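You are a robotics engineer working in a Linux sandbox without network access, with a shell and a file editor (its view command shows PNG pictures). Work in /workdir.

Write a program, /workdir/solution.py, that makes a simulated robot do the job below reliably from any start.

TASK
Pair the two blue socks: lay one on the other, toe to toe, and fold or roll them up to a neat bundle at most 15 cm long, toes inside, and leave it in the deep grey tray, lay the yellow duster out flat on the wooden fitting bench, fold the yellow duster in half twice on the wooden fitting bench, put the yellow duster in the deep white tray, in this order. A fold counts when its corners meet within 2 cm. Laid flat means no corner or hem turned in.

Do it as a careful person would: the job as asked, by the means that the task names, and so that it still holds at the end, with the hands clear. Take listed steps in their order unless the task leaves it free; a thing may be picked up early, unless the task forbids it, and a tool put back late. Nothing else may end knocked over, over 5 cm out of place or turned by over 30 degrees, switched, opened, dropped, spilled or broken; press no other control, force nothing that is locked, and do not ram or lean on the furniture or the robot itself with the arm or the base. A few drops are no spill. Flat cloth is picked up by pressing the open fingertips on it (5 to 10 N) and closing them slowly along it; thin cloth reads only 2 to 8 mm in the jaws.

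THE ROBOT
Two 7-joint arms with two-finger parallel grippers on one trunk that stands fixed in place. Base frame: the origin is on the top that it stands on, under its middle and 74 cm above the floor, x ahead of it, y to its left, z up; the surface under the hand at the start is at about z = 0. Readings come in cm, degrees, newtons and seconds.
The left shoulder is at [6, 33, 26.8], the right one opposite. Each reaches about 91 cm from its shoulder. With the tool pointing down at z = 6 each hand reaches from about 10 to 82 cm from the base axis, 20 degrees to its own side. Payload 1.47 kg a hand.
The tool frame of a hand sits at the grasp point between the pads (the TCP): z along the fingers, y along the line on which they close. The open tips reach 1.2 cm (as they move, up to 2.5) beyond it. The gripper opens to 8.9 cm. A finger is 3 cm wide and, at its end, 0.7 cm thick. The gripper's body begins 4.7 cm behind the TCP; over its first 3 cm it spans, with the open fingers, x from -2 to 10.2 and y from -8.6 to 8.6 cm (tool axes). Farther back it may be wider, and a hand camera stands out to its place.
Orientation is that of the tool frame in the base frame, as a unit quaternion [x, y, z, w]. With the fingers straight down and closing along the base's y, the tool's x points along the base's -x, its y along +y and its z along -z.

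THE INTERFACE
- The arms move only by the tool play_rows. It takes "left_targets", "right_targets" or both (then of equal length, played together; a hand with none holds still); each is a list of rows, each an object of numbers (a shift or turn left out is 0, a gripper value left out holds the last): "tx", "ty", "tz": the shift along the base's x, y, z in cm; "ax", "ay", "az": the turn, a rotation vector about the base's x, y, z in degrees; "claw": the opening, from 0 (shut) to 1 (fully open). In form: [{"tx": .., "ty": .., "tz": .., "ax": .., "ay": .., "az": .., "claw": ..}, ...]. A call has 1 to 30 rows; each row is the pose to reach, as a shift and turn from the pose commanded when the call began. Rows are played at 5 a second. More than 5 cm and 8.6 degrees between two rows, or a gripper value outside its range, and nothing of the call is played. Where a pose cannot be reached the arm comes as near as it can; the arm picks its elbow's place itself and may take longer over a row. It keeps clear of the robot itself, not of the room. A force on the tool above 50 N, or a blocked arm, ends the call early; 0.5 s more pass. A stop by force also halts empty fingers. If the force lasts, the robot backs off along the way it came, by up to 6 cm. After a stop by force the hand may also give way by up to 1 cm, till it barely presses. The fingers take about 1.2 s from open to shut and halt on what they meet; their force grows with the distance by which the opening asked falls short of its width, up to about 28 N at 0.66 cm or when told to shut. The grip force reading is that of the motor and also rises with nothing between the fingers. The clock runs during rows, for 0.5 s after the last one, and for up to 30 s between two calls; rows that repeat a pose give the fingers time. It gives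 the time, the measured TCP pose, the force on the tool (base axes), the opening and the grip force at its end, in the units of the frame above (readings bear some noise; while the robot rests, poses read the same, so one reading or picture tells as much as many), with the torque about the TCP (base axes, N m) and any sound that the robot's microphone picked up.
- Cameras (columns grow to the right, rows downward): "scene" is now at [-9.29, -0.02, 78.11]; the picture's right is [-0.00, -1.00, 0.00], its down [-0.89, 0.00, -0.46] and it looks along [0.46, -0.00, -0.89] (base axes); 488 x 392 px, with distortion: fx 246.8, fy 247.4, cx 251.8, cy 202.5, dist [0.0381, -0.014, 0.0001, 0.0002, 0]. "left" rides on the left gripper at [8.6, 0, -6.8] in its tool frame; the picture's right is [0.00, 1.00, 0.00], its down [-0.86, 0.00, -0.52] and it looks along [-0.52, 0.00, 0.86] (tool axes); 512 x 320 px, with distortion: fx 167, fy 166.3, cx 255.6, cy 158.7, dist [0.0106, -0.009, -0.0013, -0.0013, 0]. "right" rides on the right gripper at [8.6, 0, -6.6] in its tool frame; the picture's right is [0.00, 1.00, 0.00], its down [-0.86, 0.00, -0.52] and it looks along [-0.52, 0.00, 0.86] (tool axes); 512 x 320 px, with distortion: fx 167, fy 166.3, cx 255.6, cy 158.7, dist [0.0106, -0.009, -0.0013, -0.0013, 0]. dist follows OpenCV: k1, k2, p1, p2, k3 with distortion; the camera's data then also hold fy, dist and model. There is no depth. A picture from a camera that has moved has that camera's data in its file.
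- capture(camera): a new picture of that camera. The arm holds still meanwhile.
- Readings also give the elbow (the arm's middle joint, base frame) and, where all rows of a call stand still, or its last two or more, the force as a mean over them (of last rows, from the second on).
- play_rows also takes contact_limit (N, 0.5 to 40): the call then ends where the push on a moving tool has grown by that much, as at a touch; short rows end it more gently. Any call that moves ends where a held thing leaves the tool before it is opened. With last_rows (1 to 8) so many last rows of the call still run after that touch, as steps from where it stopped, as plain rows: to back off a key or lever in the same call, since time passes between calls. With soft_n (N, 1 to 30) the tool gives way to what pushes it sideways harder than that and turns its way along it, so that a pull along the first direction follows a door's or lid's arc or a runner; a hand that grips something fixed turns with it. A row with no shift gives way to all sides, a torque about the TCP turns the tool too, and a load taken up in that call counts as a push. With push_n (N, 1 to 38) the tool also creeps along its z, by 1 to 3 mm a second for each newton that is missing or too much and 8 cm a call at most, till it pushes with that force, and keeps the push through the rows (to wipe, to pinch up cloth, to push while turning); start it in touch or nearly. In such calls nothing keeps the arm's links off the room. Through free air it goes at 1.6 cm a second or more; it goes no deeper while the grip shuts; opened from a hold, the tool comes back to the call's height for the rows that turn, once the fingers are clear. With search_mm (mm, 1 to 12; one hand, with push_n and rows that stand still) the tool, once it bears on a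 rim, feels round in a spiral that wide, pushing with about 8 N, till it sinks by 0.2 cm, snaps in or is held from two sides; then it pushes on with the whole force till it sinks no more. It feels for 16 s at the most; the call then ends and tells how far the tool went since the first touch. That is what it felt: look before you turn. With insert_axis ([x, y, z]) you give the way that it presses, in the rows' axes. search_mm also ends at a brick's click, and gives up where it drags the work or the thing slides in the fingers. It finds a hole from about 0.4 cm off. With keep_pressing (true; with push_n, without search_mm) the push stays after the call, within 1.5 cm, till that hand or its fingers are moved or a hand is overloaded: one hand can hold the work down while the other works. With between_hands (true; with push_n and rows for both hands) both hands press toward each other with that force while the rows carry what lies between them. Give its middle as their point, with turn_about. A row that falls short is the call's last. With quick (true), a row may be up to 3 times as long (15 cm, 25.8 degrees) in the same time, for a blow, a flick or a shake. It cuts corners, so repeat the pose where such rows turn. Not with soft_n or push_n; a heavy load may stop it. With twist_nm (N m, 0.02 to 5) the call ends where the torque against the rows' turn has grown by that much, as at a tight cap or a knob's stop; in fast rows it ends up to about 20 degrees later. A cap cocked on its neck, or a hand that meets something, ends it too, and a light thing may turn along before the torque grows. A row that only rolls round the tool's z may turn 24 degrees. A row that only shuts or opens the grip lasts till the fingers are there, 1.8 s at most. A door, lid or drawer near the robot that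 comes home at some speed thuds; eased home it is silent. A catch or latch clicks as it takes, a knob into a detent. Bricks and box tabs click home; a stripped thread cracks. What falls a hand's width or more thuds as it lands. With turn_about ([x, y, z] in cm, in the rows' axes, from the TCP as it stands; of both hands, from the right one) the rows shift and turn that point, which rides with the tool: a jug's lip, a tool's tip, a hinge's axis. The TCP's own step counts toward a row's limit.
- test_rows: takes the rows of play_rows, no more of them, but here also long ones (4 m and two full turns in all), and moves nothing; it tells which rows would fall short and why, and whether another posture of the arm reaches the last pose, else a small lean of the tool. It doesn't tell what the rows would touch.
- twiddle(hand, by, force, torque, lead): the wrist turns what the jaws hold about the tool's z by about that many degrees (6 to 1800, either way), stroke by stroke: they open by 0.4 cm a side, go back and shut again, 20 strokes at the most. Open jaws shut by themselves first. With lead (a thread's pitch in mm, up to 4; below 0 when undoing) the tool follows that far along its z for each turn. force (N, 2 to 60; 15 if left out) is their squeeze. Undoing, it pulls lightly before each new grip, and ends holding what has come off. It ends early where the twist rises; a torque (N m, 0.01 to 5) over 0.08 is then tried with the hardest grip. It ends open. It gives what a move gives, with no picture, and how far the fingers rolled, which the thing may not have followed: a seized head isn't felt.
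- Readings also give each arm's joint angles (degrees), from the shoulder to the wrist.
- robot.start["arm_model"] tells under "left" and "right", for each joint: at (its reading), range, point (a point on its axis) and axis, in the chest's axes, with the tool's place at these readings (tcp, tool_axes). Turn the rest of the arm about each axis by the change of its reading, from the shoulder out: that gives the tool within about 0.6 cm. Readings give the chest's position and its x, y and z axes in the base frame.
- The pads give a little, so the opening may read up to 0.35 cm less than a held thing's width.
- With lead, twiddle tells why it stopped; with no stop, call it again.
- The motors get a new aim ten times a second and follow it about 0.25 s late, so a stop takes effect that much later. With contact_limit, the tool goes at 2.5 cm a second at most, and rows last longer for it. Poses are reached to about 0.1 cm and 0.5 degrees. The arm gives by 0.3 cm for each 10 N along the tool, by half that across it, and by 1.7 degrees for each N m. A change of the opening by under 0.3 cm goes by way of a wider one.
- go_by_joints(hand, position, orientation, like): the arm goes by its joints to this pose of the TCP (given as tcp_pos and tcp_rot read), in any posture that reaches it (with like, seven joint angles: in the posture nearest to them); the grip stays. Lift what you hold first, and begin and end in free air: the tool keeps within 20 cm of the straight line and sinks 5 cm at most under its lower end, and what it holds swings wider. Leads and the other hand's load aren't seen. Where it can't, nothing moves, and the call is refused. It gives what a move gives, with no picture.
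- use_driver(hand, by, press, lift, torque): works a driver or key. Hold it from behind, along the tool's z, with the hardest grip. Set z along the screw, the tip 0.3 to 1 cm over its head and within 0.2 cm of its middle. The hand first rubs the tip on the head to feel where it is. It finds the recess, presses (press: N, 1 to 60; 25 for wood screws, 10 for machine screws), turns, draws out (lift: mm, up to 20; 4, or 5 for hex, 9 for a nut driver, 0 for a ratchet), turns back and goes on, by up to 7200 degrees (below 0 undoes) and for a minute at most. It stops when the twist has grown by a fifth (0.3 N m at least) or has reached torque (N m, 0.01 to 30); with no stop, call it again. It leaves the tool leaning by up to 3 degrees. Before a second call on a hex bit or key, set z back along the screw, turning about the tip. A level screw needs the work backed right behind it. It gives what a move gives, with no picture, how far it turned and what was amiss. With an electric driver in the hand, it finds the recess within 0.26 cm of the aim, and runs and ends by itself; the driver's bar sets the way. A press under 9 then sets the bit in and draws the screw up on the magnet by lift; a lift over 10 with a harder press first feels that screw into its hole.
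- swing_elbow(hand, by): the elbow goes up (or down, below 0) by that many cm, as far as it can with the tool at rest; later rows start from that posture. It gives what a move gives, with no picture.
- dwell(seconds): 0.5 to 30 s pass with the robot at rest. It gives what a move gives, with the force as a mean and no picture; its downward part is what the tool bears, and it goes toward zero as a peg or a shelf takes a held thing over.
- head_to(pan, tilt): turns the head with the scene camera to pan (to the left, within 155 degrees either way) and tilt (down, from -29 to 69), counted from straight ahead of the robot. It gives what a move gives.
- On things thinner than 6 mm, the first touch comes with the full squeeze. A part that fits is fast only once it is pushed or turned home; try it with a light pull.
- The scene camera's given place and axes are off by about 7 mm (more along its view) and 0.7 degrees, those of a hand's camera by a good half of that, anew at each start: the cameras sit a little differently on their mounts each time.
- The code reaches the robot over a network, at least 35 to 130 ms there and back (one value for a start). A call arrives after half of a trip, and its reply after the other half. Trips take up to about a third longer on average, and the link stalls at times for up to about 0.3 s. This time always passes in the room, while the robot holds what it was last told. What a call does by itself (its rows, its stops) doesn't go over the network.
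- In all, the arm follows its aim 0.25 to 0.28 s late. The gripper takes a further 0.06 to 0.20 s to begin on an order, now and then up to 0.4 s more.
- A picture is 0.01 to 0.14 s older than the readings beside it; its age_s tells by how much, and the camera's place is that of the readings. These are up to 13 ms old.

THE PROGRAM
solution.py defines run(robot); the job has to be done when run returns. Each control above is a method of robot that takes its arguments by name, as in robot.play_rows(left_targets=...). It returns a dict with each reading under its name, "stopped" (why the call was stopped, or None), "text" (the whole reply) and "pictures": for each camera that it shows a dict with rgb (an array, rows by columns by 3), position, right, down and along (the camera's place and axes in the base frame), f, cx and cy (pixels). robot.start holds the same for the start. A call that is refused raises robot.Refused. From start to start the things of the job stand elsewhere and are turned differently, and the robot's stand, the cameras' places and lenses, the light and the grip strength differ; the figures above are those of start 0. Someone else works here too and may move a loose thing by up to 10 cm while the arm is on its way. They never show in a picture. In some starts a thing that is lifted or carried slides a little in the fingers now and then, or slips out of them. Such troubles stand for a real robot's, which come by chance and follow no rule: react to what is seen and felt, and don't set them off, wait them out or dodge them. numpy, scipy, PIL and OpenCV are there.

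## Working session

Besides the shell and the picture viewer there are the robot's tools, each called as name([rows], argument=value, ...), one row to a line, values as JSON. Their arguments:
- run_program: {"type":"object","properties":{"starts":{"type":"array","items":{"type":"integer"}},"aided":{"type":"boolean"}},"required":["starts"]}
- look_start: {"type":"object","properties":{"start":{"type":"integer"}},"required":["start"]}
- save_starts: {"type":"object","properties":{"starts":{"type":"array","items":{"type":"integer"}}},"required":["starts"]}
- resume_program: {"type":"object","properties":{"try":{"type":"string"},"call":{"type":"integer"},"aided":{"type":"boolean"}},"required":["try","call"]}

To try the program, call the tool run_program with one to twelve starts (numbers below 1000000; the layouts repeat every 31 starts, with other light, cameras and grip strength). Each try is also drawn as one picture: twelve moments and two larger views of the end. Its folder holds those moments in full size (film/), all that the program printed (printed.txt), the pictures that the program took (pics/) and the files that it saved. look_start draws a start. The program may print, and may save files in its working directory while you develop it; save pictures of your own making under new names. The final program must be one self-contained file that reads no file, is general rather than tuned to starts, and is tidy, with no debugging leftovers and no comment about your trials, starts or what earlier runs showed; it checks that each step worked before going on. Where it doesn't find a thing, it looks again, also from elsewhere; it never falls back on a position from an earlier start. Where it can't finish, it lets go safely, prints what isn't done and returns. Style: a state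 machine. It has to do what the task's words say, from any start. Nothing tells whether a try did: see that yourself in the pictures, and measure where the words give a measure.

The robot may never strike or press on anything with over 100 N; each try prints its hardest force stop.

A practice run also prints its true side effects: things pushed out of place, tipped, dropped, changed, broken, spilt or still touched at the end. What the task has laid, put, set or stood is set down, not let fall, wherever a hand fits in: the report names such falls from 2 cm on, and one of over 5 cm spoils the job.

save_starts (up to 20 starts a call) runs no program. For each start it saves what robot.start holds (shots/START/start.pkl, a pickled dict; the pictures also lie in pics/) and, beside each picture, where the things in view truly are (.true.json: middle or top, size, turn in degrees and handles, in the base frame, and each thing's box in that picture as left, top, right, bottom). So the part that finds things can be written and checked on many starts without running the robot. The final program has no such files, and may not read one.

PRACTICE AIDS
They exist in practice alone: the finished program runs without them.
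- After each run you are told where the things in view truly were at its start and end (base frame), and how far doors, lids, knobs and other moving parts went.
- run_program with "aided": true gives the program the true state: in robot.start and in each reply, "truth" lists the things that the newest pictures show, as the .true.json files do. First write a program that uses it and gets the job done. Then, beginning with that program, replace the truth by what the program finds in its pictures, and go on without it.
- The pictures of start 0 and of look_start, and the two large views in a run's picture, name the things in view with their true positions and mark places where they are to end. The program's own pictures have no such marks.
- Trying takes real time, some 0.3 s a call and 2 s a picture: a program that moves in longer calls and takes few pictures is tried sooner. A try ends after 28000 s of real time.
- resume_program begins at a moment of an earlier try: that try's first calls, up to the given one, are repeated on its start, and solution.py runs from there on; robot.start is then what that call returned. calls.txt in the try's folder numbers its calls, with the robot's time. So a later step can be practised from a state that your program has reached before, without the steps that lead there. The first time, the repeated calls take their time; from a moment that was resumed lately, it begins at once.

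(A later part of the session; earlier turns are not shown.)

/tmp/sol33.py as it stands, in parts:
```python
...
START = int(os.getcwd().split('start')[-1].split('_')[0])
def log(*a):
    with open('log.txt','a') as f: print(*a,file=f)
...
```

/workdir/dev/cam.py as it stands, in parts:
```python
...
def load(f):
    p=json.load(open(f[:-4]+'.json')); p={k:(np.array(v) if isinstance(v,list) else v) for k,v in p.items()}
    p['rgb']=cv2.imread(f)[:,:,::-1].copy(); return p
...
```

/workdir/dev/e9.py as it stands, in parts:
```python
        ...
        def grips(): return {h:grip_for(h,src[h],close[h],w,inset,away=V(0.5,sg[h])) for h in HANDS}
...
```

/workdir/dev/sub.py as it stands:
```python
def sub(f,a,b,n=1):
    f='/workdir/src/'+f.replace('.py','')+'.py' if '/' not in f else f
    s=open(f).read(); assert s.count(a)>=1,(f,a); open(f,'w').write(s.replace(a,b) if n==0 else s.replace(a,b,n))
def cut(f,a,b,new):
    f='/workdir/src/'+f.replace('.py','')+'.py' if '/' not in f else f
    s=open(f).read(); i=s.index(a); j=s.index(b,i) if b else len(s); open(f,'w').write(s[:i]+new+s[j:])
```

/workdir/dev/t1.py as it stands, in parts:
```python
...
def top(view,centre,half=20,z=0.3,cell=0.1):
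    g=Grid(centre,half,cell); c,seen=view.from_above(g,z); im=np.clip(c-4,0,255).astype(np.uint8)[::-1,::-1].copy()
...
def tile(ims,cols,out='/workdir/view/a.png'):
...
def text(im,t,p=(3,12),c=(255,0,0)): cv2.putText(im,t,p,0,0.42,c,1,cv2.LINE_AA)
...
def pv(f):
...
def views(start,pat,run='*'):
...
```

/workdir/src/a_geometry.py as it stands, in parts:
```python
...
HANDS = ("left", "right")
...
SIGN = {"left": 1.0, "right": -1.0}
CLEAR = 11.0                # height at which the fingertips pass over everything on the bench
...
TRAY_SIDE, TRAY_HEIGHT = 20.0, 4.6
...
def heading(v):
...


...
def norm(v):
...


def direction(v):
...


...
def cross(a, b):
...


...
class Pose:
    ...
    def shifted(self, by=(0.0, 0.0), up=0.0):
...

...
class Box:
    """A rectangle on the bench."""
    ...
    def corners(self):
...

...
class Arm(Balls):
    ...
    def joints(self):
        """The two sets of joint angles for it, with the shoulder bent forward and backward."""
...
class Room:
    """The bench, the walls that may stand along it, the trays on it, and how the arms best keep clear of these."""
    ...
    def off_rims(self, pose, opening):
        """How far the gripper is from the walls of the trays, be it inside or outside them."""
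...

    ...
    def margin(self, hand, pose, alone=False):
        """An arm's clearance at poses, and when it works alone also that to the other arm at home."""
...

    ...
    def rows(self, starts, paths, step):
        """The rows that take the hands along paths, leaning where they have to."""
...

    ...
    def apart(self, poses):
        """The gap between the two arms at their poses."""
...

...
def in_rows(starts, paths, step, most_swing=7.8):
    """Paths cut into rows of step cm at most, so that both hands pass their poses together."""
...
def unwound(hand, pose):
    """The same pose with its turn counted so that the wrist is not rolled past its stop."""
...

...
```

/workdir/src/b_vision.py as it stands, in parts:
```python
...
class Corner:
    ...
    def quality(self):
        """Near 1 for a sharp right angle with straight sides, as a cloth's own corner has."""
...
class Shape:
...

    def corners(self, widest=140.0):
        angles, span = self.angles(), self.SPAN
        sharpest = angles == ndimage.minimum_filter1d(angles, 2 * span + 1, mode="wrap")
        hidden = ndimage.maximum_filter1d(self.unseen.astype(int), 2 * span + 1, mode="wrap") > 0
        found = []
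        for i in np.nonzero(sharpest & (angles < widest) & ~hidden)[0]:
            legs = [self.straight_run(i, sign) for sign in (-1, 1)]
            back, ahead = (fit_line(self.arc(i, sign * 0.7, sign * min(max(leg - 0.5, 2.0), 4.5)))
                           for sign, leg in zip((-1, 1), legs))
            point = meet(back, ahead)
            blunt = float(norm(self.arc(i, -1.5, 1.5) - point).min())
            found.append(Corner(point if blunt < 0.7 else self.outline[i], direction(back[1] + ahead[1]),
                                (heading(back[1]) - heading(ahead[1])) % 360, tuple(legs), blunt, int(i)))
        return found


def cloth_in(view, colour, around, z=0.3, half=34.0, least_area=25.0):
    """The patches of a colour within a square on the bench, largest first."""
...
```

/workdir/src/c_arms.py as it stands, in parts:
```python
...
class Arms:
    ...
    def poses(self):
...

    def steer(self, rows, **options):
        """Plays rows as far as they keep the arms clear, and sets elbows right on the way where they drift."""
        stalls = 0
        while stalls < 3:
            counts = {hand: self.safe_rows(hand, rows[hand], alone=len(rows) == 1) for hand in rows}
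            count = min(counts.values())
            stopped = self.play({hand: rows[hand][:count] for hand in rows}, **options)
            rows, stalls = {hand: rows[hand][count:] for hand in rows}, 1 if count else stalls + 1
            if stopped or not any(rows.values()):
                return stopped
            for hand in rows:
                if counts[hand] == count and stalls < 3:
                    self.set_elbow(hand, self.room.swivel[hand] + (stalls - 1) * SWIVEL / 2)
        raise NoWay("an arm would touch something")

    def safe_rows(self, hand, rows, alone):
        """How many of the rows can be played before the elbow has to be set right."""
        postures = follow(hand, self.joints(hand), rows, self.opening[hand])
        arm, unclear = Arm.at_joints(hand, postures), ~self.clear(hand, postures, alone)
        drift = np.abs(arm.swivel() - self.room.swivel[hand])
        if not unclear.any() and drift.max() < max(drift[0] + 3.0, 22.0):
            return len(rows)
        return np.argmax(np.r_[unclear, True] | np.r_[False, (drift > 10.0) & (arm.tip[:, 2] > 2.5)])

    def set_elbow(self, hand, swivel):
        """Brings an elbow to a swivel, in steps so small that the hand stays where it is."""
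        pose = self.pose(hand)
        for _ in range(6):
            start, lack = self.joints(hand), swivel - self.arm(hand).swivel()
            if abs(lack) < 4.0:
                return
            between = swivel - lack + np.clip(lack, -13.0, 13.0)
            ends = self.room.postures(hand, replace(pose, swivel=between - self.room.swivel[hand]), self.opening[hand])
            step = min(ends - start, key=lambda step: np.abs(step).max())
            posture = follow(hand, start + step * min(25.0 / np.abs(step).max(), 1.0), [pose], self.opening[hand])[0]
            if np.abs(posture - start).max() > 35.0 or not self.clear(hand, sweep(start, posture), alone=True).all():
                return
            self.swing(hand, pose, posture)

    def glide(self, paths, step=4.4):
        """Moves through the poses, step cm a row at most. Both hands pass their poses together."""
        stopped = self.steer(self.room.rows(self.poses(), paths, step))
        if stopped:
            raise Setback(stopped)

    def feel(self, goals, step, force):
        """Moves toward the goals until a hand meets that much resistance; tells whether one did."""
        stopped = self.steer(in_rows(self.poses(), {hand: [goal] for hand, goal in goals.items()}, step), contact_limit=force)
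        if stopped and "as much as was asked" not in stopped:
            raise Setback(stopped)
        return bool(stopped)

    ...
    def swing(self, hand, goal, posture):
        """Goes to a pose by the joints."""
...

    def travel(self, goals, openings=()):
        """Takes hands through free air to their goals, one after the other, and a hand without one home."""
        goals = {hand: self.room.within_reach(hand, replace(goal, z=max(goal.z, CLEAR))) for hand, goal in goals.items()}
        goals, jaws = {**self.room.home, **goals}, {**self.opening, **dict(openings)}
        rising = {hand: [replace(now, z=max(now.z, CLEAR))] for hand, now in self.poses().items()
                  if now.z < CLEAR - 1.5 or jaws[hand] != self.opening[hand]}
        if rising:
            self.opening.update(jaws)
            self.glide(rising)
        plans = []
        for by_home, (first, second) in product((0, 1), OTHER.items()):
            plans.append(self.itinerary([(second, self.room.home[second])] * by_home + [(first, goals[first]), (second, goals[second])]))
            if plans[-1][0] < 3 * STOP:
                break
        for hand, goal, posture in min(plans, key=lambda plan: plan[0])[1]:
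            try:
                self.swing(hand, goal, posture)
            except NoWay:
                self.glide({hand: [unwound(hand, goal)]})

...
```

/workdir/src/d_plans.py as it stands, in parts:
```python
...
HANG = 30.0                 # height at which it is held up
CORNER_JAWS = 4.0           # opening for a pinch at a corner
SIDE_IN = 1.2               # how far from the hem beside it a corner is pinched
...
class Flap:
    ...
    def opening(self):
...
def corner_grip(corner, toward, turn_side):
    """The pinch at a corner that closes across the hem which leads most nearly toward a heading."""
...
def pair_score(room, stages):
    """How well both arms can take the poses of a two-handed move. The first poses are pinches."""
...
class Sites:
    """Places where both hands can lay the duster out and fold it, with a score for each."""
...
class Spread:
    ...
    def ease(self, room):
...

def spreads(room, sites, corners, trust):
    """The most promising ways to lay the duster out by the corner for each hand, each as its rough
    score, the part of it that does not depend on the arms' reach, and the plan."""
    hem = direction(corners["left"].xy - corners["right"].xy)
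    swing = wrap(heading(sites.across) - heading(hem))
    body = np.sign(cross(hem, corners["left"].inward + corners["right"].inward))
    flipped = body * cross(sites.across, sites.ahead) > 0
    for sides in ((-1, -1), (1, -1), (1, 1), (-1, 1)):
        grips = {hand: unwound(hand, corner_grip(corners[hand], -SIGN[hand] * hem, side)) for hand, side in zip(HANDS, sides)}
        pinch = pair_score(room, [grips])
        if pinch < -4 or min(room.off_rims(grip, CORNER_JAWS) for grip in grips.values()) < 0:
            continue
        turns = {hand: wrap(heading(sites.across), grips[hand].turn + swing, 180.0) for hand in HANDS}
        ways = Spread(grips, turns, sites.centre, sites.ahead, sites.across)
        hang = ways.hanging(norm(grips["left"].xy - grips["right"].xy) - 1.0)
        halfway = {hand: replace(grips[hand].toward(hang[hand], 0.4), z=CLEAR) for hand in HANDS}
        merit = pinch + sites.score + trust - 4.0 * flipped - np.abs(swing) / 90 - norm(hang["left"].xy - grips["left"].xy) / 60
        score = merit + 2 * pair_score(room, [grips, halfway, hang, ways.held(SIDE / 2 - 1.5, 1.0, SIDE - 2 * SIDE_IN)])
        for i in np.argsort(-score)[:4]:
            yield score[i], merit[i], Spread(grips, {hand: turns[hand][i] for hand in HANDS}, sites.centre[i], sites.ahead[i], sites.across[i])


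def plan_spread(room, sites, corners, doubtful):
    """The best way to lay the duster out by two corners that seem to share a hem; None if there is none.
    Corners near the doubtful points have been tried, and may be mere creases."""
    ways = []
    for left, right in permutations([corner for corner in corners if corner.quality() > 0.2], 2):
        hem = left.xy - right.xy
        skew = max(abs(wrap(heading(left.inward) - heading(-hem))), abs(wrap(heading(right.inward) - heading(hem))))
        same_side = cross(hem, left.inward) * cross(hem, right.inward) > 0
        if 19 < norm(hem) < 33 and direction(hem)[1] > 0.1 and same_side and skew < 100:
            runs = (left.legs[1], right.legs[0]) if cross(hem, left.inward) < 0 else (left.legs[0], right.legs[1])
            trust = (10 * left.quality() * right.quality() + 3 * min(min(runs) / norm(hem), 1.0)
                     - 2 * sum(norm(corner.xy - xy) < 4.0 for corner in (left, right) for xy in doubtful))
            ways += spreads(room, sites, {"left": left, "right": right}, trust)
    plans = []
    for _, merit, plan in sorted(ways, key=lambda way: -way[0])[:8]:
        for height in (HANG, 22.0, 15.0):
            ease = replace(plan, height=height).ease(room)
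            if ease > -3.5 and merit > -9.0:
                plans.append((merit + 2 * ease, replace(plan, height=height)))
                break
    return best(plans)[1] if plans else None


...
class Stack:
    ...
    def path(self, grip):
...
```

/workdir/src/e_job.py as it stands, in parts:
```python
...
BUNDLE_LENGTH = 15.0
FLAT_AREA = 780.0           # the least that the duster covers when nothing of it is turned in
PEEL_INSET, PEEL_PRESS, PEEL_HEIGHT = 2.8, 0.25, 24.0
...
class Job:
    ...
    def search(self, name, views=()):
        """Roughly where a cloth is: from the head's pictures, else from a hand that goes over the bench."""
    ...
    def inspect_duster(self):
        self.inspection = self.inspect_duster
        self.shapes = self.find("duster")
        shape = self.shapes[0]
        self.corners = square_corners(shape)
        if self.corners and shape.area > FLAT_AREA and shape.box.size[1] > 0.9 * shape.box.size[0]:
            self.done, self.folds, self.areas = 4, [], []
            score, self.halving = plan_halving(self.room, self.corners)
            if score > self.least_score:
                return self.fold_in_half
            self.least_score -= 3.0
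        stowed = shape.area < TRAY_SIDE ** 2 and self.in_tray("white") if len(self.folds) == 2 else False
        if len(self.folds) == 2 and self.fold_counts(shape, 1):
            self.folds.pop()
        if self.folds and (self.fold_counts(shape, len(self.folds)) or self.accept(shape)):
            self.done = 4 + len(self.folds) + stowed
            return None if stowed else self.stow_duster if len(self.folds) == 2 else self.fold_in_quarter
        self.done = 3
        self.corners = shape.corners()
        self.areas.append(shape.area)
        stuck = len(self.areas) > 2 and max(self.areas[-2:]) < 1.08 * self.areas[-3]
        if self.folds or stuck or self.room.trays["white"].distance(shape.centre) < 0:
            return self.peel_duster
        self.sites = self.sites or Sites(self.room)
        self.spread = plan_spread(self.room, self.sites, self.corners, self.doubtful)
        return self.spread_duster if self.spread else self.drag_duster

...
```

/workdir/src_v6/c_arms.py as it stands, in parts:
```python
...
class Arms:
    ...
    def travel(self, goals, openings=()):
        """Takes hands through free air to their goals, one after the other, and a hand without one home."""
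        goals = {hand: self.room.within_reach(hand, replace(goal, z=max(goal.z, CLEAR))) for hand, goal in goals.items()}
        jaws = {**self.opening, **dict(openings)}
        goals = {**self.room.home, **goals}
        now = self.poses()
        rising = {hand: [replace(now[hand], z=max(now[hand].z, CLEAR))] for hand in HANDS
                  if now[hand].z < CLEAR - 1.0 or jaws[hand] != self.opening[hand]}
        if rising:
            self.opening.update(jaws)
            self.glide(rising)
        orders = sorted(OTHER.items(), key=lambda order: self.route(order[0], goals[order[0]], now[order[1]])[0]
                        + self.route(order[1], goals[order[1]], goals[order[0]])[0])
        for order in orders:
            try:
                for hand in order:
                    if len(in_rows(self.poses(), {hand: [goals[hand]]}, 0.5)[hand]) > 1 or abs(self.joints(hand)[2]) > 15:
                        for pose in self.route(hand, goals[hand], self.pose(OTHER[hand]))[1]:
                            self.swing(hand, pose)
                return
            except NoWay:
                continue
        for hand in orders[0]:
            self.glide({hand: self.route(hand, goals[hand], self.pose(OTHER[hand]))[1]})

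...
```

```bash
cd /workdir; W=260 dev/lg.sh 507 037 | grep -v ' T ' | grep -A26 '== stow_duster' | sed -E 's/ M\[[^]]*\]?//g; s/ g[0-9.]+//g'; python - <<'E'
import json
print(json.load(open('/workdir/dev/rooms.json'))['11'])
E
sed -n 1,60p src/a_geometry.py; ls runs/037_start507; grep -n "fell\|short\|clear" runs/037_start507/calls.txt | head -3 | cut -c1-400
```

```text
== stow_duster
[83] P 1 r1 t167.8   r [30.76,-46.71,12.93] F[-1.0,0.0,0.2] w7.0 E[-3,-29,55] J[-28,-30,-1,162,0,48,-64]
[84] go_by_joints  r3 t171.0   r [47.77,-32.58,12.82] F[-0.5,0.4,-0.1] w7.0 E[11,-33,56] J[-5,-1,5,136,0,45,58]
     like [1, -2, 0, 137, 0, 45, 58]
[85] capture  r1 t  right
[86] P 3 r2 t172.3   r [47.6,-32.67,5.68] F[-1.4,0.1,0.0] w7.0 E[15,-34,55] J[-4,8,5,140,-1,32,59]
[87] P 11 r5 t174.7  9 (right hand): touch r [47.61,-32.69,3.27] F[-0.4,-0.6,3.0] w7.0 E[17,-33,54] J[1,12,0,140,0,28,58]
[88] P 4 r5 t176.1   r [47.86,-32.49,2.46] F[-1.1,0.7,5.7] w7.11 E[20,-32,53] J[4,17,-2,132,-6,39,65]
[89] P 19 r21 t181.0   r [46.05,-33.52,3.31] F[1.0,1.4,6.7] w1.21 E[21,-31,53] J[7,20,-3,126,-11,54,69]
HELD 1.21
[90] capture  r3 t  right
[91] P 17 r20 t185.1   r [39.7,-37.69,23.38] F[0.8,-0.5,-0.6] w1.11 E[-2,-33,56] J[-3,-26,-5,140,-2,65,51]
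[92] go_by_joints  r18 t188.1   r [30.05,16.23,23.44] F[0.1,0.5,0.4] w1.0 E[12,-22,54] J[64,15,0,97,0,68,-18]
     like [64, 15, 0, 97, 0, 68, -18]
[93] capture  r1 t  right
[94] P 22 r28 t193.2   r [18.69,17.83,4.89] F[-0.3,-0.7,3.6] w1.0 E[11,-17,51] J[72,25,4,116,-3,39,-4]
[95] capture  r2 t  right
[96] P 8 r14 t196.3   r [17.18,18.1,4.71] F[-0.2,-0.6,0.2] w4.01 E[10,-16,51] J[75,25,3,116,-2,39,-3]
[97] capture  r2 t  right
[98] P 5 r4 t197.7   r [17.19,18.28,9.56] F[0.3,-0.1,-0.5] w4.01 E[10,-18,52] J[74,21,4,112,-2,49,-3]
SETBACK the right hand fell short
== inspect_duster3
[99] P 2 r1 t198.6   r [17.2,18.26,9.52] F[0.2,-0.3,-0.8] w4.01 E[10,-18,52] J[74,21,4,112,-2,49,-3]
SETBACK the right hand fell short
== inspect_duster3
[100] P 1 r1 t199.5   r [17.21,18.27,9.66] F[-0.1,-0.1,-0.3] w4.01 E[10,-18,52] J[74,21,4,112,-2,49,-3]
SETBACK the right hand fell short
{'bench': [[34.5, -0.5], -90.0, [134.0, 78.0]], 'trays': {'white': [[22.3, 17.4], -98.0, [21.0, 20.0]], 'grey': [[8.3, 51.4], -90.0, [20.0, 19.0]]}, 'duster': [56.2, 32.5]}
"""Pairs the blue socks and puts them in the grey tray, then lays out the yellow duster, folds it
twice and puts it in the white tray.

Lengths are in cm and angles in degrees, in the robot's base frame; the bench top is at z = 0.
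"""
from collections import Counter
from contextlib import suppress
from dataclasses import dataclass, field, replace
from itertools import chain, permutations, product, repeat

import cv2
import numpy as np
from scipy import ndimage
from scipy.optimize import least_squares
from scipy.spatial.transform import Rotation

HANDS = ("left", "right")
OTHER = {"left": "right", "right": "left"}
SHOULDER = {"left": np.array([6.0, 33.0, 26.8]), "right": np.array([6.0, -33.0, 26.8])}
OPEN = 8.89                 # widest opening of the jaws
CAMERA_IN_TOOL = np.array([8.6, 0.0, -6.7])
CAMERA_AXES = np.array([[0.0, 1.0, 0.0], [-0.855, 0.0, -0.518], [-0.518, 0.0, 0.855]])     # right, down, along
UPPER_ARM, FOREARM = np.array([29.3, 5.25]), np.array([34.25, -7.75])       # along each one's axis and across it
HAND_LENGTH = 27.2          # from the shut fingertips back to the flange
WRIST_OFFSET = 7.6          # from the flange across to the wrist joint
WRIST_SPAN = (16.5, 63.4)   # usable distances of the wrist joint from the shoulder
JOINT_RANGE = np.array([[-175, -116, -175, -3, -175, -95, -175], [175, 118, 175, 181, 175, 178, 175]])
SHELF_HEIGHT, SHELF_DEPTH = 61.5, 24.0      # of the shelf on the wall behind the bench
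ARM_BASE, SHOULDER_BULK, MAST = 8.5, 11.0, 4.0      # radii of an arm's base, of its shoulder and of the head's mast
ROLL_LIMIT = 162.0          # of the last joint, in plans
UP = np.array([0.0, 0.0, 1.0])
SWIVEL = 25.0               # by which an elbow is swung from straight up where it needs room
STOP = 0.8                  # what a stop on the way counts against a cm that an arm lacks of free room
SIGN = {"left": 1.0, "right": -1.0}
CLEAR = 11.0                # height at which the fingertips pass over everything on the bench
FINGER_END = 0.7            # thickness of a fingertip
TRAY_SIDE, TRAY_HEIGHT = 20.0, 4.6


class Setback(Exception):
    """A step went wrong in a way that a new look and another attempt may mend."""


class NoWay(Setback):
    """A move was refused; nothing has moved."""


def best(options):
    """The option with the highest score, which is its first entry."""
    option = max(options, key=lambda option: option[0], default=None)
    if option is None:
        raise Setback("there is no way to take the cloth")
    return option


# --------------------------------------------------------------------------------------------
# Plane geometry and poses
# --------------------------------------------------------------------------------------------

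def unit(angle):
calls.txt
film
film.png
log.txt
pics
printed.txt
solution.py
views
```

```bash
cd /workdir; cat > dev/t_flat.py <<'E'
exec(open('/workdir/dev/t1.py').read())
import os,re,ast
# t_flat.py RUN:START:N ... : corners and the plan chosen on a saved inspection picture
def room_of(s):
    o=json.load(open('/workdir/dev/rooms.json'))[str(s%31)]; B=lambda b:Box(np.array(b[0],float),b[1],np.array(b[2],float))
    R=Room(B(o['bench'])); R.trays={k:B(t) for k,t in o['trays'].items()}; return R
def load(a):
    run,s,n=a.split(':'); f=views(s,f'{int(n):03d}*',run)[0]; L=open(os.path.dirname(f)+'/../log.txt').read()
    c=np.array(ast.literal_eval(re.search(r'\[%d\] capture.*\n(?:.*T blue.*\n)*\s+T yell (\[\[.*\]\])'%int(n),L).group(1)))
    v=pv(f); return int(s),v,cloth_in(v,is_yellow,c[:,:2].mean(0),half=45.)[0],c
if __name__=='__main__':
    ims=[]
    for a in sys.argv[1:]:
        s,v,sh,c=load(a); R=room_of(s); S=Sites(R); C=sh.corners(); im,px=top(v,sh.box.centre,23,cell=0.15)
        for k in C: cv2.circle(im,px(k.xy),2,(255,0,0),-1); text(im,f'{k.quality():.2f} {k.angle:.0f}',(px(k.xy)[0]-30,px(k.xy)[1]-5),(0,0,160))
        for i,p in enumerate(c): text(im,str(i),px(p))
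        P=plan_spread(R,S,C,[])
        if P:
            for h,g in P.grips.items(): cv2.circle(im,px(g.xy),6,(0,160,0),2)
        text(im,a); ims.append(im); print(a,[(k.xy.round().tolist(),round(k.quality(),2)) for k in C],bool(P))
    tile(ims,int(os.environ.get('W',5)))
E
python dev/t_flat.py 037:498:20 037:509:17 037:500:17 037:498:62 037:509:60 037:498:196 037:496:237 037:496:187 037:499:173 037:498:36
```

```text
037:498:20 [([36.0, 9.0], 0.14), ([55.0, 22.0], 0.71), ([53.0, 31.0], 0.0), ([50.0, 37.0], 0.76), ([28.0, 34.0], 0.99)] False
037:509:17 [([34.0, 13.0], 0.01), ([36.0, 8.0], 0.52), ([55.0, 22.0], 0.86), ([52.0, 31.0], 0.0), ([49.0, 36.0], 0.81), ([27.0, 33.0], 0.97)] False
037:500:17 [([62.0, -0.0], 0.96), ([55.0, 13.0], 0.75), ([34.0, 9.0], 1.0)] False
037:498:62 [([51.0, 2.0], 0.13), ([62.0, 37.0], 0.68), ([41.0, 28.0], 0.58), ([39.0, 22.0], 0.66)] False
037:509:60 [([36.0, 26.0], 0.82), ([51.0, 5.0], 0.0), ([61.0, 40.0], 0.5), ([59.0, 41.0], 0.03), ([40.0, 31.0], 0.37)] False
037:498:196 [([51.0, 8.0], 0.88), ([61.0, 40.0], 0.03), ([53.0, 49.0], 0.91), ([42.0, 38.0], 0.01)] False
037:496:237 [([52.0, -41.0], 0.91), ([64.0, -11.0], 0.08), ([51.0, -0.0], 0.98), ([47.0, -5.0], 0.0)] False
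037:496:187 [([39.0, 11.0], 0.45), ([59.0, -6.0], 0.77), ([69.0, 3.0], 0.06), ([60.0, 29.0], 0.93)] True
037:499:173 [([31.0, -28.0], 0.26), ([49.0, 7.0], 0.0), ([26.0, 1.0], 0.41), ([24.0, -4.0], 0.35)] True
037:498:36 [([35.0, 4.0], 0.05), ([41.0, -4.0], 0.65), ([51.0, 23.0], 0.92), ([36.0, 24.0], 0.86)] True
```

View /workdir/view/a.png

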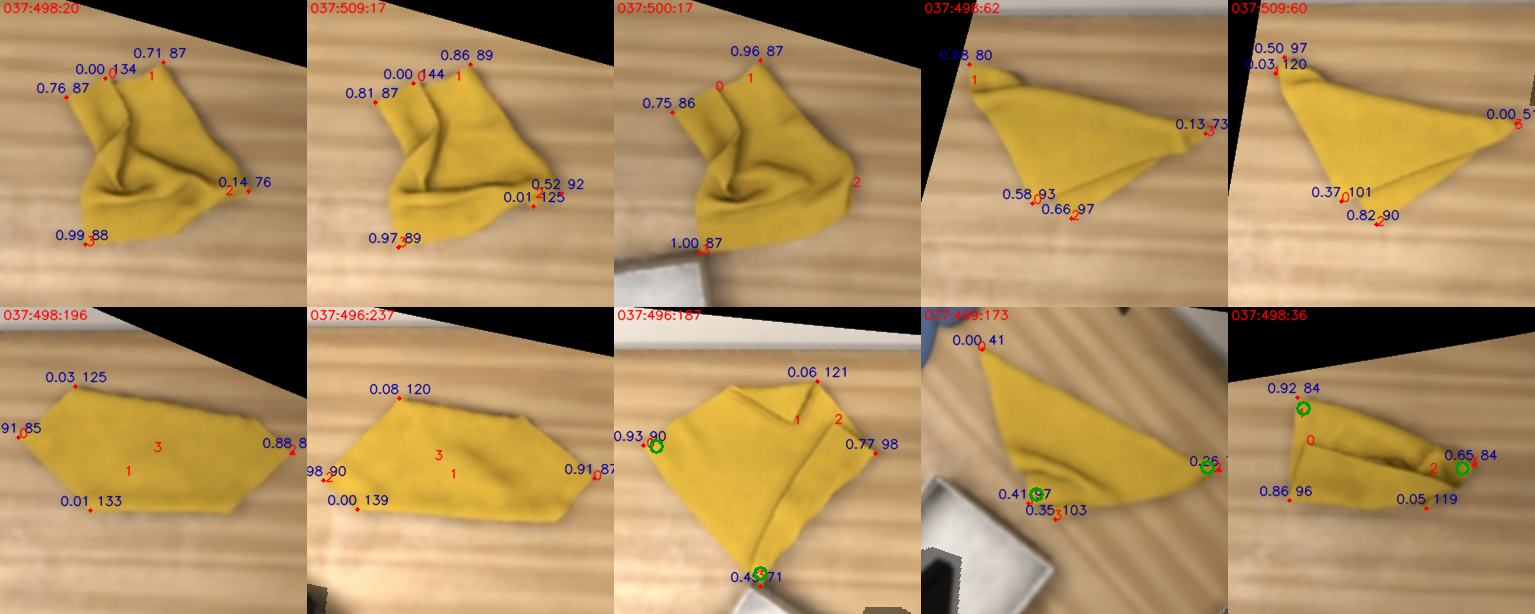

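```bash
cd /workdir; for r in 019 020 021 022 023 024 025 026 027 028 029 030 031 032 033; do echo "RUN $r: $(ls -d runs/${r}_* 2>/dev/null | wc -l) $(grep -h '^HALVED' $(ls -d runs/${r}_*|head -1)/solution.py | cut -c1-130)"; grep -h '^VAR' runs/${r}_*/log.txt | sort | uniq -c | sort -rn | head -6 | cut -c1-170; done; cat dev/folds5.py
```

```text
RUN 019: 1 
RUN 020: 4 
RUN 021: 3 
RUN 022: 8 
RUN 023: 6 
RUN 024: 1 
      1 VAR fold=(6.5,0.5),tr=[(-1,8.89,1.0,0.5),(-1,6.0,1.0,0.5)]
RUN 025: 1 
      1 VAR fold=(5.0,0.5),tr=[(1,6.5,1.0,0.5),(0,8.89,1.0,0.5)]
RUN 026: 12 HALVED = Flap(bite=4.2, top=1.5, press=0.35, thickness=1.1, short=4.5, height=2.4)
      1 VAR TOES_ACROSS=1,TOES=dict(lean=35,height=2.5),HEELS=dict(bite=4,lean=35,wipe=4),BUNDLE=dict(bite=8),GRIP_SIDE=180,HALVED=dict(bite=3.3,lean=0,short=3.6),QUARTER
      1 VAR TOES_ACROSS=1,TOES=dict(lean=35,height=2.5),HEELS=dict(bite=4,lean=35),BUNDLE=dict(bite=6.5),GRIP_SIDE=180,HALVED=dict(bite=4.2,lean=0,wipe=5),QUARTERED=dict(
      1 VAR TOES_ACROSS=1,TOES=dict(lean=20,height=2.2),HEELS=dict(bite=4,lean=20),BUNDLE=dict(bite=6.5),GRIP_SIDE=-90,HALVED=dict(bite=2.6,lean=25,short=2.6),QUARTERED=d
      1 VAR TOES_ACROSS=1,TOES=dict(lean=20,height=2.2),HEELS=dict(bite=4,lean=0),BUNDLE=dict(bite=5),GRIP_SIDE=90,HALVED=dict(bite=4.2,lean=25,wipe=5,short=4),QUARTERED=
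      1 VAR TOES_ACROSS=1,TOES=dict(lean=0),HEELS=dict(bite=4,lean=0,wipe=4),BUNDLE=dict(bite=5),HALVED=dict(bite=3.3,lean=0,wipe=5,short=3.6),QUARTERED=dict(bite=4.5)
      1 VAR TOES_ACROSS=1,TOES=dict(lean=0),HEELS=dict(bite=4,lean=0),BUNDLE=dict(bite=6.5),HALVED=dict(bite=4.2,lean=0),QUARTERED=dict(bite=5.5)
RUN 027: 12 HALVED = Flap(bite=4.2, top=1.5, press=0.35, thickness=1.1, short=4.5, height=2.4)
      1 VAR TOES_ACROSS=1,TOES=dict(lean=35,height=2.5),HEELS=dict(bite=4,lean=35,wipe=4,short=2),BUNDLE=dict(bite=8),HALVED=dict(bite=3.3,lean=0,short=4.3),QUARTERED=dic
      1 VAR TOES_ACROSS=1,TOES=dict(lean=35,height=2.5),HEELS=dict(bite=4,lean=35,short=2),BUNDLE=dict(bite=6.5),HALVED=dict(bite=4.2,lean=0,wipe=5,short=5),QUARTERED=dic
      1 VAR TOES_ACROSS=1,TOES=dict(lean=20,height=2.2),HEELS=dict(bite=4,lean=20,short=2),BUNDLE=dict(bite=6.5),GRIP_SIDE=-90,HALVED=dict(bite=2.6,lean=25,short=3.2),QUA
      1 VAR TOES_ACROSS=1,TOES=dict(lean=20,height=2.2),HEELS=dict(bite=4,lean=0,short=1.5),BUNDLE=dict(bite=5),GRIP_SIDE=-90,HALVED=dict(bite=4.2,lean=25,wipe=5,short=4.
      1 VAR TOES_ACROSS=1,TOES=dict(lean=0),HEELS=dict(bite=4,lean=0,wipe=4,short=2.5),BUNDLE=dict(bite=5),HALVED=dict(bite=3.3,lean=0,wipe=5,short=4.3),QUARTERED=dict(bi
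      1 VAR TOES_ACROSS=1,TOES=dict(lean=0),HEELS=dict(bite=4,lean=0,short=2.5),BUNDLE=dict(bite=6.5),HALVED=dict(bite=4.2,lean=0,short=5),QUARTERED=dict(bite=5.5),DUSTER
RUN 028: 12 HALVED = Flap(bite=5.0, top=1.5, press=0.35, thickness=1.1, short=5.2, height=2.4)
      1 VAR {'HALVED': {'wipe': 0, 'aside': 2, 'height': 2.4, 'jaws': 4, 'bite': 5, 'lean': 0, 'short': 5.6}, 'QUARTERED': {'bite': 6.5, 'aside': 2}}
      1 VAR {'HALVED': {'wipe': 0, 'aside': 2, 'height': 2.4, 'jaws': 4, 'bite': 5, 'lean': 0, 'short': 5.6}, 'QUARTERED': {'bite': 4.5, 'aside': 0}, 'LAY_BIAS': 0, 'TOES
      1 VAR {'HALVED': {'wipe': 0, 'aside': 2, 'height': 2.3, 'jaws': 3.5, 'bite': 5, 'lean': 45, 'short': 4.5}, 'QUARTERED': {'bite': 6.5, 'aside': 0}, 'LAY_BIAS': 0, 'T
      1 VAR {'HALVED': {'wipe': 0, 'aside': 0, 'height': 3, 'jaws': 5, 'bite': 5, 'lean': 25, 'short': 5.2}, 'QUARTERED': {'bite': 6.5, 'aside': 2}, 'LAY_BIAS': 1, 'TOES_
      1 VAR {'HALVED': {'wipe': 0, 'aside': 0, 'height': 3, 'jaws': 5, 'bite': 5, 'lean': 25, 'short': 5.2}, 'QUARTERED': {'bite': 5.5, 'aside': 0}}
      1 VAR {'HALVED': {'wipe': 0, 'aside': 0, 'height': 3, 'jaws': 5, 'bite': 5, 'lean': 25, 'short': 5.2}, 'QUARTERED': {'bite': 4.5, 'aside': 0}, 'LAY_BIAS': 0, 'TOES_
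RUN 029: 12 HALVED = Flap(bite=6.0, top=1.5, press=0.35, thickness=1.1, short=6.3, height=2.4)
      5 VAR1 {'FLAT': {'bite': 4.5, 'short': 4.5, 'press': 0.5, 'sink': 0.1}}
      5 VAR {'FLAT': {'bite': 4.5, 'short': 4.5, 'press': 0.5, 'sink': 0.1}}
      4 VAR1 {'FLAT': {'bite': 3.5, 'short': 3.5, 'press': 0.5, 'sink': 0.1}}
      4 VAR {'FLAT': {'bite': 3.5, 'short': 3.5, 'press': 0.5, 'sink': 0.1}}
      3 VAR1 {'FLAT': {'bite': 4.5, 'short': 4.5, 'press': 0.3, 'sink': 0.3}}
      3 VAR1 {'FLAT': {'bite': 4.5, 'short': 4.5, 'press': 0.3, 'sink': 0.05}}
RUN 030: 12 HALVED = Flap(bite=6.5, top=1.5, press=0.45, thickness=1.1, short=6.6, height=2.4, sink=0.3, aside=-1.0, pace=0.4)
RUN 031: 12 HALVED = Flap(bite=6.5, top=1.5, press=0.45, thickness=1.1, short=7.0, height=2.4, sink=0.3, aside=-1.0, pace=0.4)
      4 VAR {'HALVED': {'aside': 3.5}}
      3 VAR {'HALVED': {'aside': 1.5}}
      3 VAR {'HALVED': {'aside': -1}}
RUN 032: 1 HALVED = Flap(bite=6.5, top=1.5, press=0.45, thickness=1.1, short=7.0, height=2.4, sink=0.3, aside=-1.0, pace=0.4)
RUN 033: 12 HALVED = Flap(bite=6.5, top=1.5, press=0.45, thickness=1.1, short=6.6, height=2.4)
      3 VAR {'FULL': 1, 'REL': 1}
      1 VAR {'REL': 2, 'IRON': [], 'GATHER_OFF': 1.0, 'MORE': [0.0, 2.0, 1.0]}
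      1 VAR {'REL': 2, 'IRON': [((1, 1), (-1, -1), 0.6)], 'GATHER_OFF': 0.0, 'MORE': [1.0, 2.0]}
      1 VAR {'REL': 2, 'IRON': [((1, 0), (-2, 3), 0.6)], 'GATHER_OFF': 0.0, 'MORE': [1.0, 2.0]}
      1 VAR {'REL': 2, 'IRON': [((1, 0), (-2, 3), 0.25)], 'GATHER_OFF': 1.0, 'MORE': [0.0, 2.0]}
      1 VAR {'REL': 1, 'IRON': [], 'GATHER_OFF': 1.0, 'MORE': [0.0, 2.0, 1.0]}
exec(open('/workdir/dev/folds.py').read().split("if __name__")[0])
f=lambda a:' '.join('%4.1f'%x for x in np.ravel(a))
for run in sys.argv[1:]:
    for d,kind,o,A,c0,c1,c2,var,B,i in cases(run):
        L=B[i][2].split('\n'); k=[j for j,l in enumerate(L) if l.startswith('HELD')][0]; T=B[i][1]
        pos=lambda l:np.array(ast.literal_eval(re.search(r' [lr] (\[[^\]]*\])',l).group(1)))
        F=lambda l:np.array(ast.literal_eval(re.search(r' F(\[[^\]]*\])',l).group(1)))
        held=pos(L[k-1]); down=pos(L[k-2]); touch=pos(L[k-3]); rel=pos([l for l in L[k:] if 'play_rows' in l][0]); S=[np.array(ast.literal_eval(re.search(r'\[[^\]]*\]',l).group(0))) for l in L if l.startswith('SIGHT')]
        w=float(L[k].split()[1]); Th,Tp,To=T[-3][o],T[-2][o],T[-1][o]; c1=c1[o]; c2=c2[o]; R=lambda c,p:(c[...,:2]-p[:2])@A
        print(d[-3:],kind,re.search(r"'REL': (\d)",var).group(1),'w%.2f'%w,'z%.2f'%touch[2],'F%3.0f %3.0f'%(F(L[k-2])[2],F(L[k-1])[2]),'s',f(R(c1[[2,3]],held)[:,0]),'held',f(R(Th[[2,3]],held)[:,0]),'z',f(Th[[2,3],2]),'| t',f(R(c1[0],rel)[0]),'pre',f(R(Tp[[2,3]],rel)[:,0]),'z',f(Tp[[2,3],2]),'open',f(R(To[[2,3]],rel)[:,0]),'end',f(R(c2[[2,3]],c2[0])[:,0]+R(To[0],rel)[0]))grep: runs/019_start27/solution.py: No such file or directory
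grep: runs/019_*/log.txt: No such file or directory
```

```bash
cd /workdir; cp -r src src_v10; cat > /tmp/ed.py <<'E'
exec(open('/workdir/dev/sub.py').read())
sub('e_job','FLAT_AREA = 780.0','FLAT_AREA = 760.0')
sub('a_geometry','8.5, 11.0, 4.0','8.5, 12.5, 4.0')
sub('c_arms','''    def steer(self, rows, **options):
        """Plays rows as far as they keep the arms clear, and sets elbows right on the way where they drift."""
        stalls = 0
        while stalls < 3:
            counts = {hand: self.safe_rows(hand, rows[hand], alone=len(rows) == 1) for hand in rows}''','''    def steer(self, rows, most_drift, **options):
        """Plays rows as far as they keep the arms clear, and sets elbows right on the way where they drift."""
        stalls = 0
        while stalls < 3:
            counts = {hand: self.safe_rows(hand, rows[hand], most_drift, alone=len(rows) == 1) for hand in rows}''')
sub('c_arms','def safe_rows(self, hand, rows, alone):','def safe_rows(self, hand, rows, most_drift, alone):')
sub('c_arms','max(drift[0] + 3.0, 22.0)','max(drift[0] + 3.0, most_drift)')
sub('c_arms','self.steer(self.room.rows(self.poses(), paths, step))','self.steer(self.room.rows(self.poses(), paths, step), 22.0)')
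sub('c_arms','''        stopped = self.steer(in_rows(self.poses(), {hand: [goal] for hand, goal in goals.items()}, step), contact_limit=force)''',
'''        rows = in_rows(self.poses(), {hand: [goal] for hand, goal in goals.items()}, step)
        stopped = self.steer(rows, np.inf, contact_limit=force)''')
sub('c_arms','''                return
            self.swing(hand, pose, posture)
''','''                return
            self.swing(hand, pose, posture)
            if np.abs(self.joints(hand) - start).max() < 3.0:
                return
''')
cut('c_arms','        rising = {hand: [replace(now, z=max(now.z, CLEAR))]','        plans = []\n        for by_home','''        self.rise(jaws)
''')
sub('c_arms','''    def travel(self, goals, openings=()):''','''    def rise(self, jaws):
        """Lifts the hands clear of the bench and sets their jaws. A hand that is held back by the robot's own parts slants toward home."""
        def paths(aside):
            return {hand: [replace(now.shifted(direction(self.room.home[hand].xy - now.xy) * aside * (now.z > TRAY_HEIGHT)), z=max(now.z, CLEAR))]
                    for hand, now in self.poses().items() if hand in hands}

        hands = [hand for hand, now in self.poses().items() if now.z < CLEAR - 1.5 or jaws[hand] != self.opening[hand]]
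        self.opening.update(jaws)
        if hands:
            try:
                self.glide(paths(0.0))
            except Setback:
                self.glide(paths(6.0))

    def travel(self, goals, openings=()):''')
sub('c_arms','''        goals, jaws = {**self.room.home, **goals}, {**self.opening, **dict(openings)}
        self.rise(jaws)
''','''        goals = {**self.room.home, **goals}
        self.rise({**self.opening, **dict(openings)})
''')
# spreads by any two corners
sub('d_plans','''def spreads(room, sites, corners, trust):
    """The most promising ways to lay the duster out by the corner for each hand, each as its rough
    score, the part of it that does not depend on the arms' reach, and the plan."""''','''def spreads(room, sites, corners, body, trust):
    """The most promising ways to lay the duster out by the corner for each hand, each as its rough score, the
    part of it that does not depend on the arms' reach, and the plan. body is the side on which most of it lies."""''')
sub('d_plans','''    body = np.sign(cross(hem, corners["left"].inward + corners["right"].inward))
''','')
cut('d_plans','def plan_spread(','    plans = []\n    for _, merit, plan in sorted','''def plan_spread(room, sites, shape, corners, doubtful):
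    """The best way to lay the duster out by two corners; None if there is none. At best they are two of its own
    that share a hem, but one of its own with any other opens it further. Corners near the doubtful points have been tried."""
    ways = []
    for left, right in permutations(corners, 2):
        hem, qualities = left.xy - right.xy, (left.quality(), right.quality())
        body = np.sign(cross(hem, shape.centre - left.xy))
        beyond = np.max(-body * cross(direction(hem), shape.outline - left.xy))
        fit = min(qualities) > 0.2 or max(qualities) > 0.4 and shape.area > CRUMPLED
        if fit and 19 < norm(hem) < 33 and direction(hem)[1] > 0.1 and beyond < 7.0:
            runs = (left.legs[1], right.legs[0]) if body < 0 else (left.legs[0], right.legs[1])
            trust = (8 * np.prod(qualities) + 3 * max(qualities) + 3 * min(min(runs) / norm(hem), 1.0) - max(beyond - 2.0, 0.0)
                     - 2 * sum(norm(corner.xy - xy) < 4.0 for corner in (left, right) for xy in doubtful))
            ways += spreads(room, sites, {"left": left, "right": right}, body, trust)
''')
sub('d_plans','''CORNER_JAWS = 4.0 ''','''CRUMPLED = 330.0            # while it covers less than this, its outline tells little
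CORNER_JAWS = 4.0 ''')
sub('e_job','plan_spread(self.room, self.sites, self.corners, self.doubtful)','plan_spread(self.room, self.sites, shape, self.corners, self.doubtful)')
sub('e_job','stuck = len(self.areas) > 2 and max(self.areas[-2:]) < 1.08 * self.areas[-3]','stuck = len(self.areas) > 3 and max(self.areas[-3:]) < 1.05 * max(self.areas[:-3])')
sub('b_vision','def corners(self, widest=140.0):','def corners(self, widest=150.0):')
E
python /tmp/ed.py; sed -i 's/P=plan_spread(R,S,C,\[\])/P=plan_spread(R,S,sh,C,[])/' dev/t_flat.py; time python dev/t_flat.py 037:498:20 037:509:17 037:500:17 037:498:62 037:509:60 037:498:196 037:496:237 037:496:187 037:499:173 037:498:36 037:498:76 037:498:122 037:496:16 037:506:30 037:499:36 | cut -c1-12,13-200 | awk '{print $1,$NF}' | tr '\n' ' '
```

```text
037:498:20 False 037:509:17 False 037:500:17 True 037:498:62 True 037:509:60 True 037:498:196 True 037:496:237 False 037:496:187 True 037:499:173 True 037:498:36 True 037:498:76 False 037:498:122 False 037:496:16 True 037:506:30 True 037:499:36 True 
real	0m58.606s
user	0m54.638s
sys	0m3.332s
```

View /workdir/view/a.png

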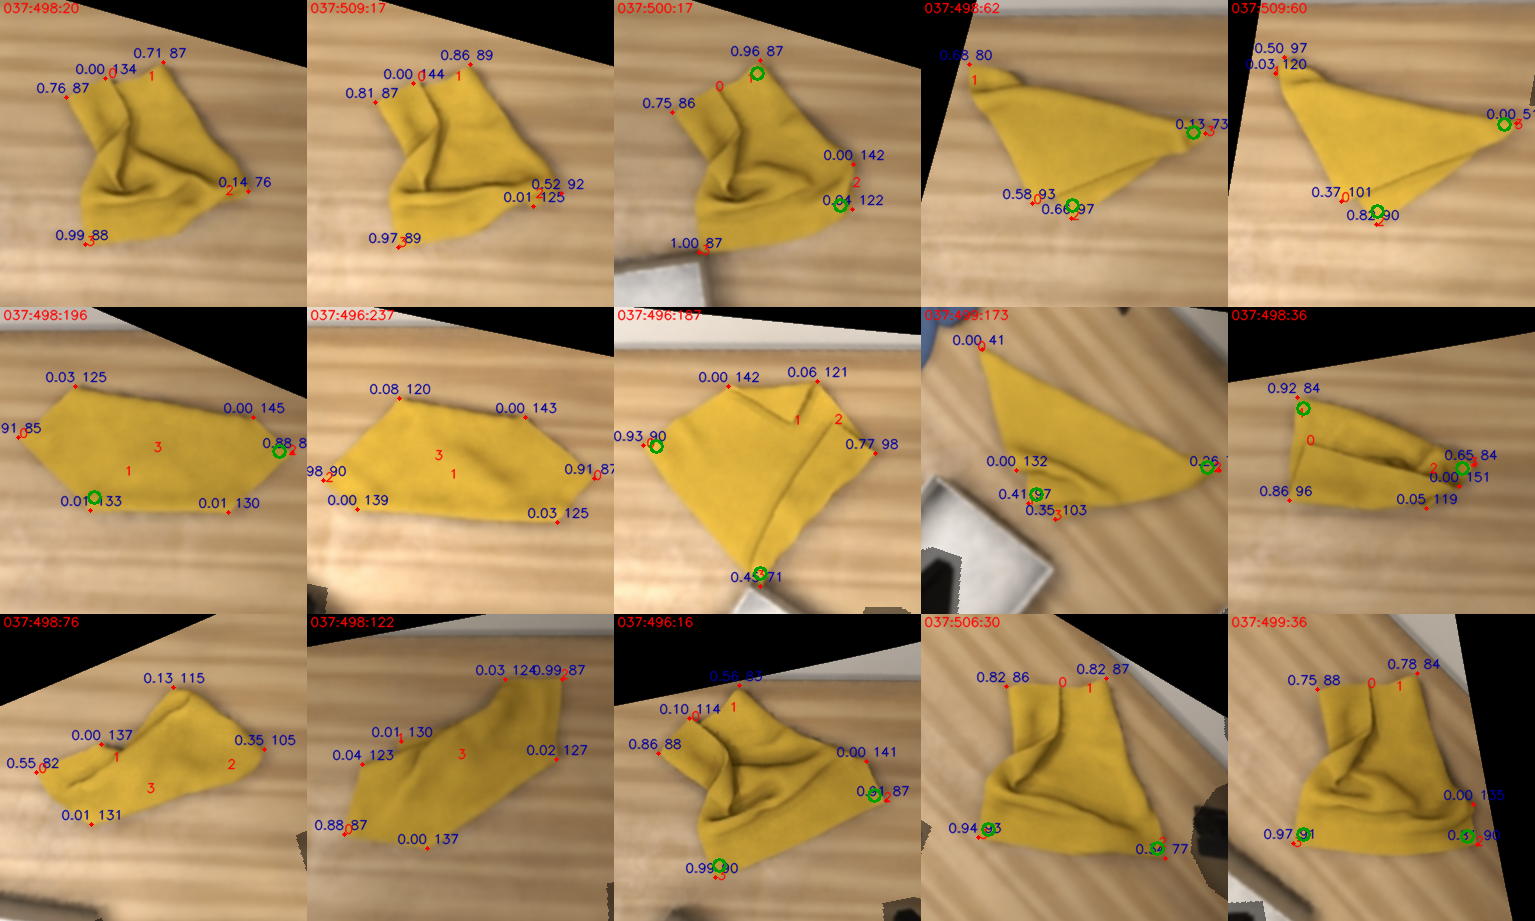

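```bash
cd /workdir; cat > /tmp/t.py <<'E'
__name__='x'
exec(open('/workdir/dev/t_flat.py').read())
for a in ['037:498:20','037:509:17']:
    s,v,sh,c=load(a); R=room_of(s); S=Sites(R); C=sh.corners(); print(a,R.wall_normals,R.wall_offsets,R.swivel,{k:t.centre for k,t in R.trays.items()})
    l=max(C,key=lambda k:k.quality()); r=min(C,key=lambda k:k.xy[1]); hem=direction(l.xy-r.xy); print(l.xy,r.xy)
    for sides in ((-1,-1),(1,-1),(1,1),(-1,1)):
        g={h:unwound(h,corner_grip(k,-SIGN[h]*hem,sd)) for h,k,sd in zip(HANDS,(l,r),sides)}
        print(sides,[round(float(R.margin(h,g[h])),1) for h in HANDS],'apart',R.apart(g),'pinch',pair_score(R,[g]),[R.off_rims(x,4.) for x in g.values()])
    W=list(spreads(R,S,{'left':l,'right':r},np.sign(cross(hem,sh.centre-l.xy)),0.))
    for sc,m,p in sorted(W,key=lambda w:-w[0])[:5]: print(round(sc,1),round(m,1),p.centre,heading(p.ahead),[round(replace(p,height=h).ease(R),1) for h in (30,22,15)])
E
python /tmp/t.py
```

```text
037:498:20 [[ 1.  0.]
 [ 0. -1.]] [68.5 42.5] {'left': np.float64(-0.0), 'right': np.float64(-0.0)} {'white': array([ 6.8, 52.7]), 'grey': array([ 1.9, 79.2])}
[27.64 33.61] [35.64  9.25]
(-1, -1) [-0.8, 7.0] apart 7.845431206552206 pinch -5.500800676494894 [np.float64(8.548594712528876), np.float64(33.85449434052727)]
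(1, -1) [-0.8, 7.0] apart 5.185323524603513 pinch -5.500800676494894 [np.float64(10.294377885780463), np.float64(33.85449434052727)]
(1, 1) [-0.8, 7.0] apart -2.9649532368425255 pinch -5.9649532368425255 [np.float64(10.294377885780463), np.float64(25.76461650515671)]
(-1, 1) [-0.8, 7.0] apart 4.5290075798585026 pinch -5.500800676494894 [np.float64(8.548594712528876), np.float64(25.76461650515671)]
037:509:17 [[ 1.  0.]
 [ 0. -1.]] [68.5 42.5] {'left': np.float64(-0.0), 'right': np.float64(-0.0)} {'white': array([ 6. , 50.8]), 'grey': array([ 5., 79.])}
[27.42 32.75] [35.56  8.43]
(-1, -1) [-0.9, 6.7] apart 7.920258032975099 pinch -5.823373788732544 [np.float64(8.65711265321786), np.float64(33.30002561369656)]
(1, -1) [-0.9, 6.7] apart 5.107617710975962 pinch -5.823373788732544 [np.float64(10.44405524221715), np.float64(33.30002561369656)]
(1, 1) [-0.9, 6.7] apart -3.1619468125701067 pinch -6.161946812570107 [np.float64(10.44405524221715), np.float64(25.21366145828794)]
(-1, 1) [-0.9, 6.7] apart 5.059294517673839 pinch -5.823373788732544 [np.float64(8.65711265321786), np.float64(25.21366145828794)]
```

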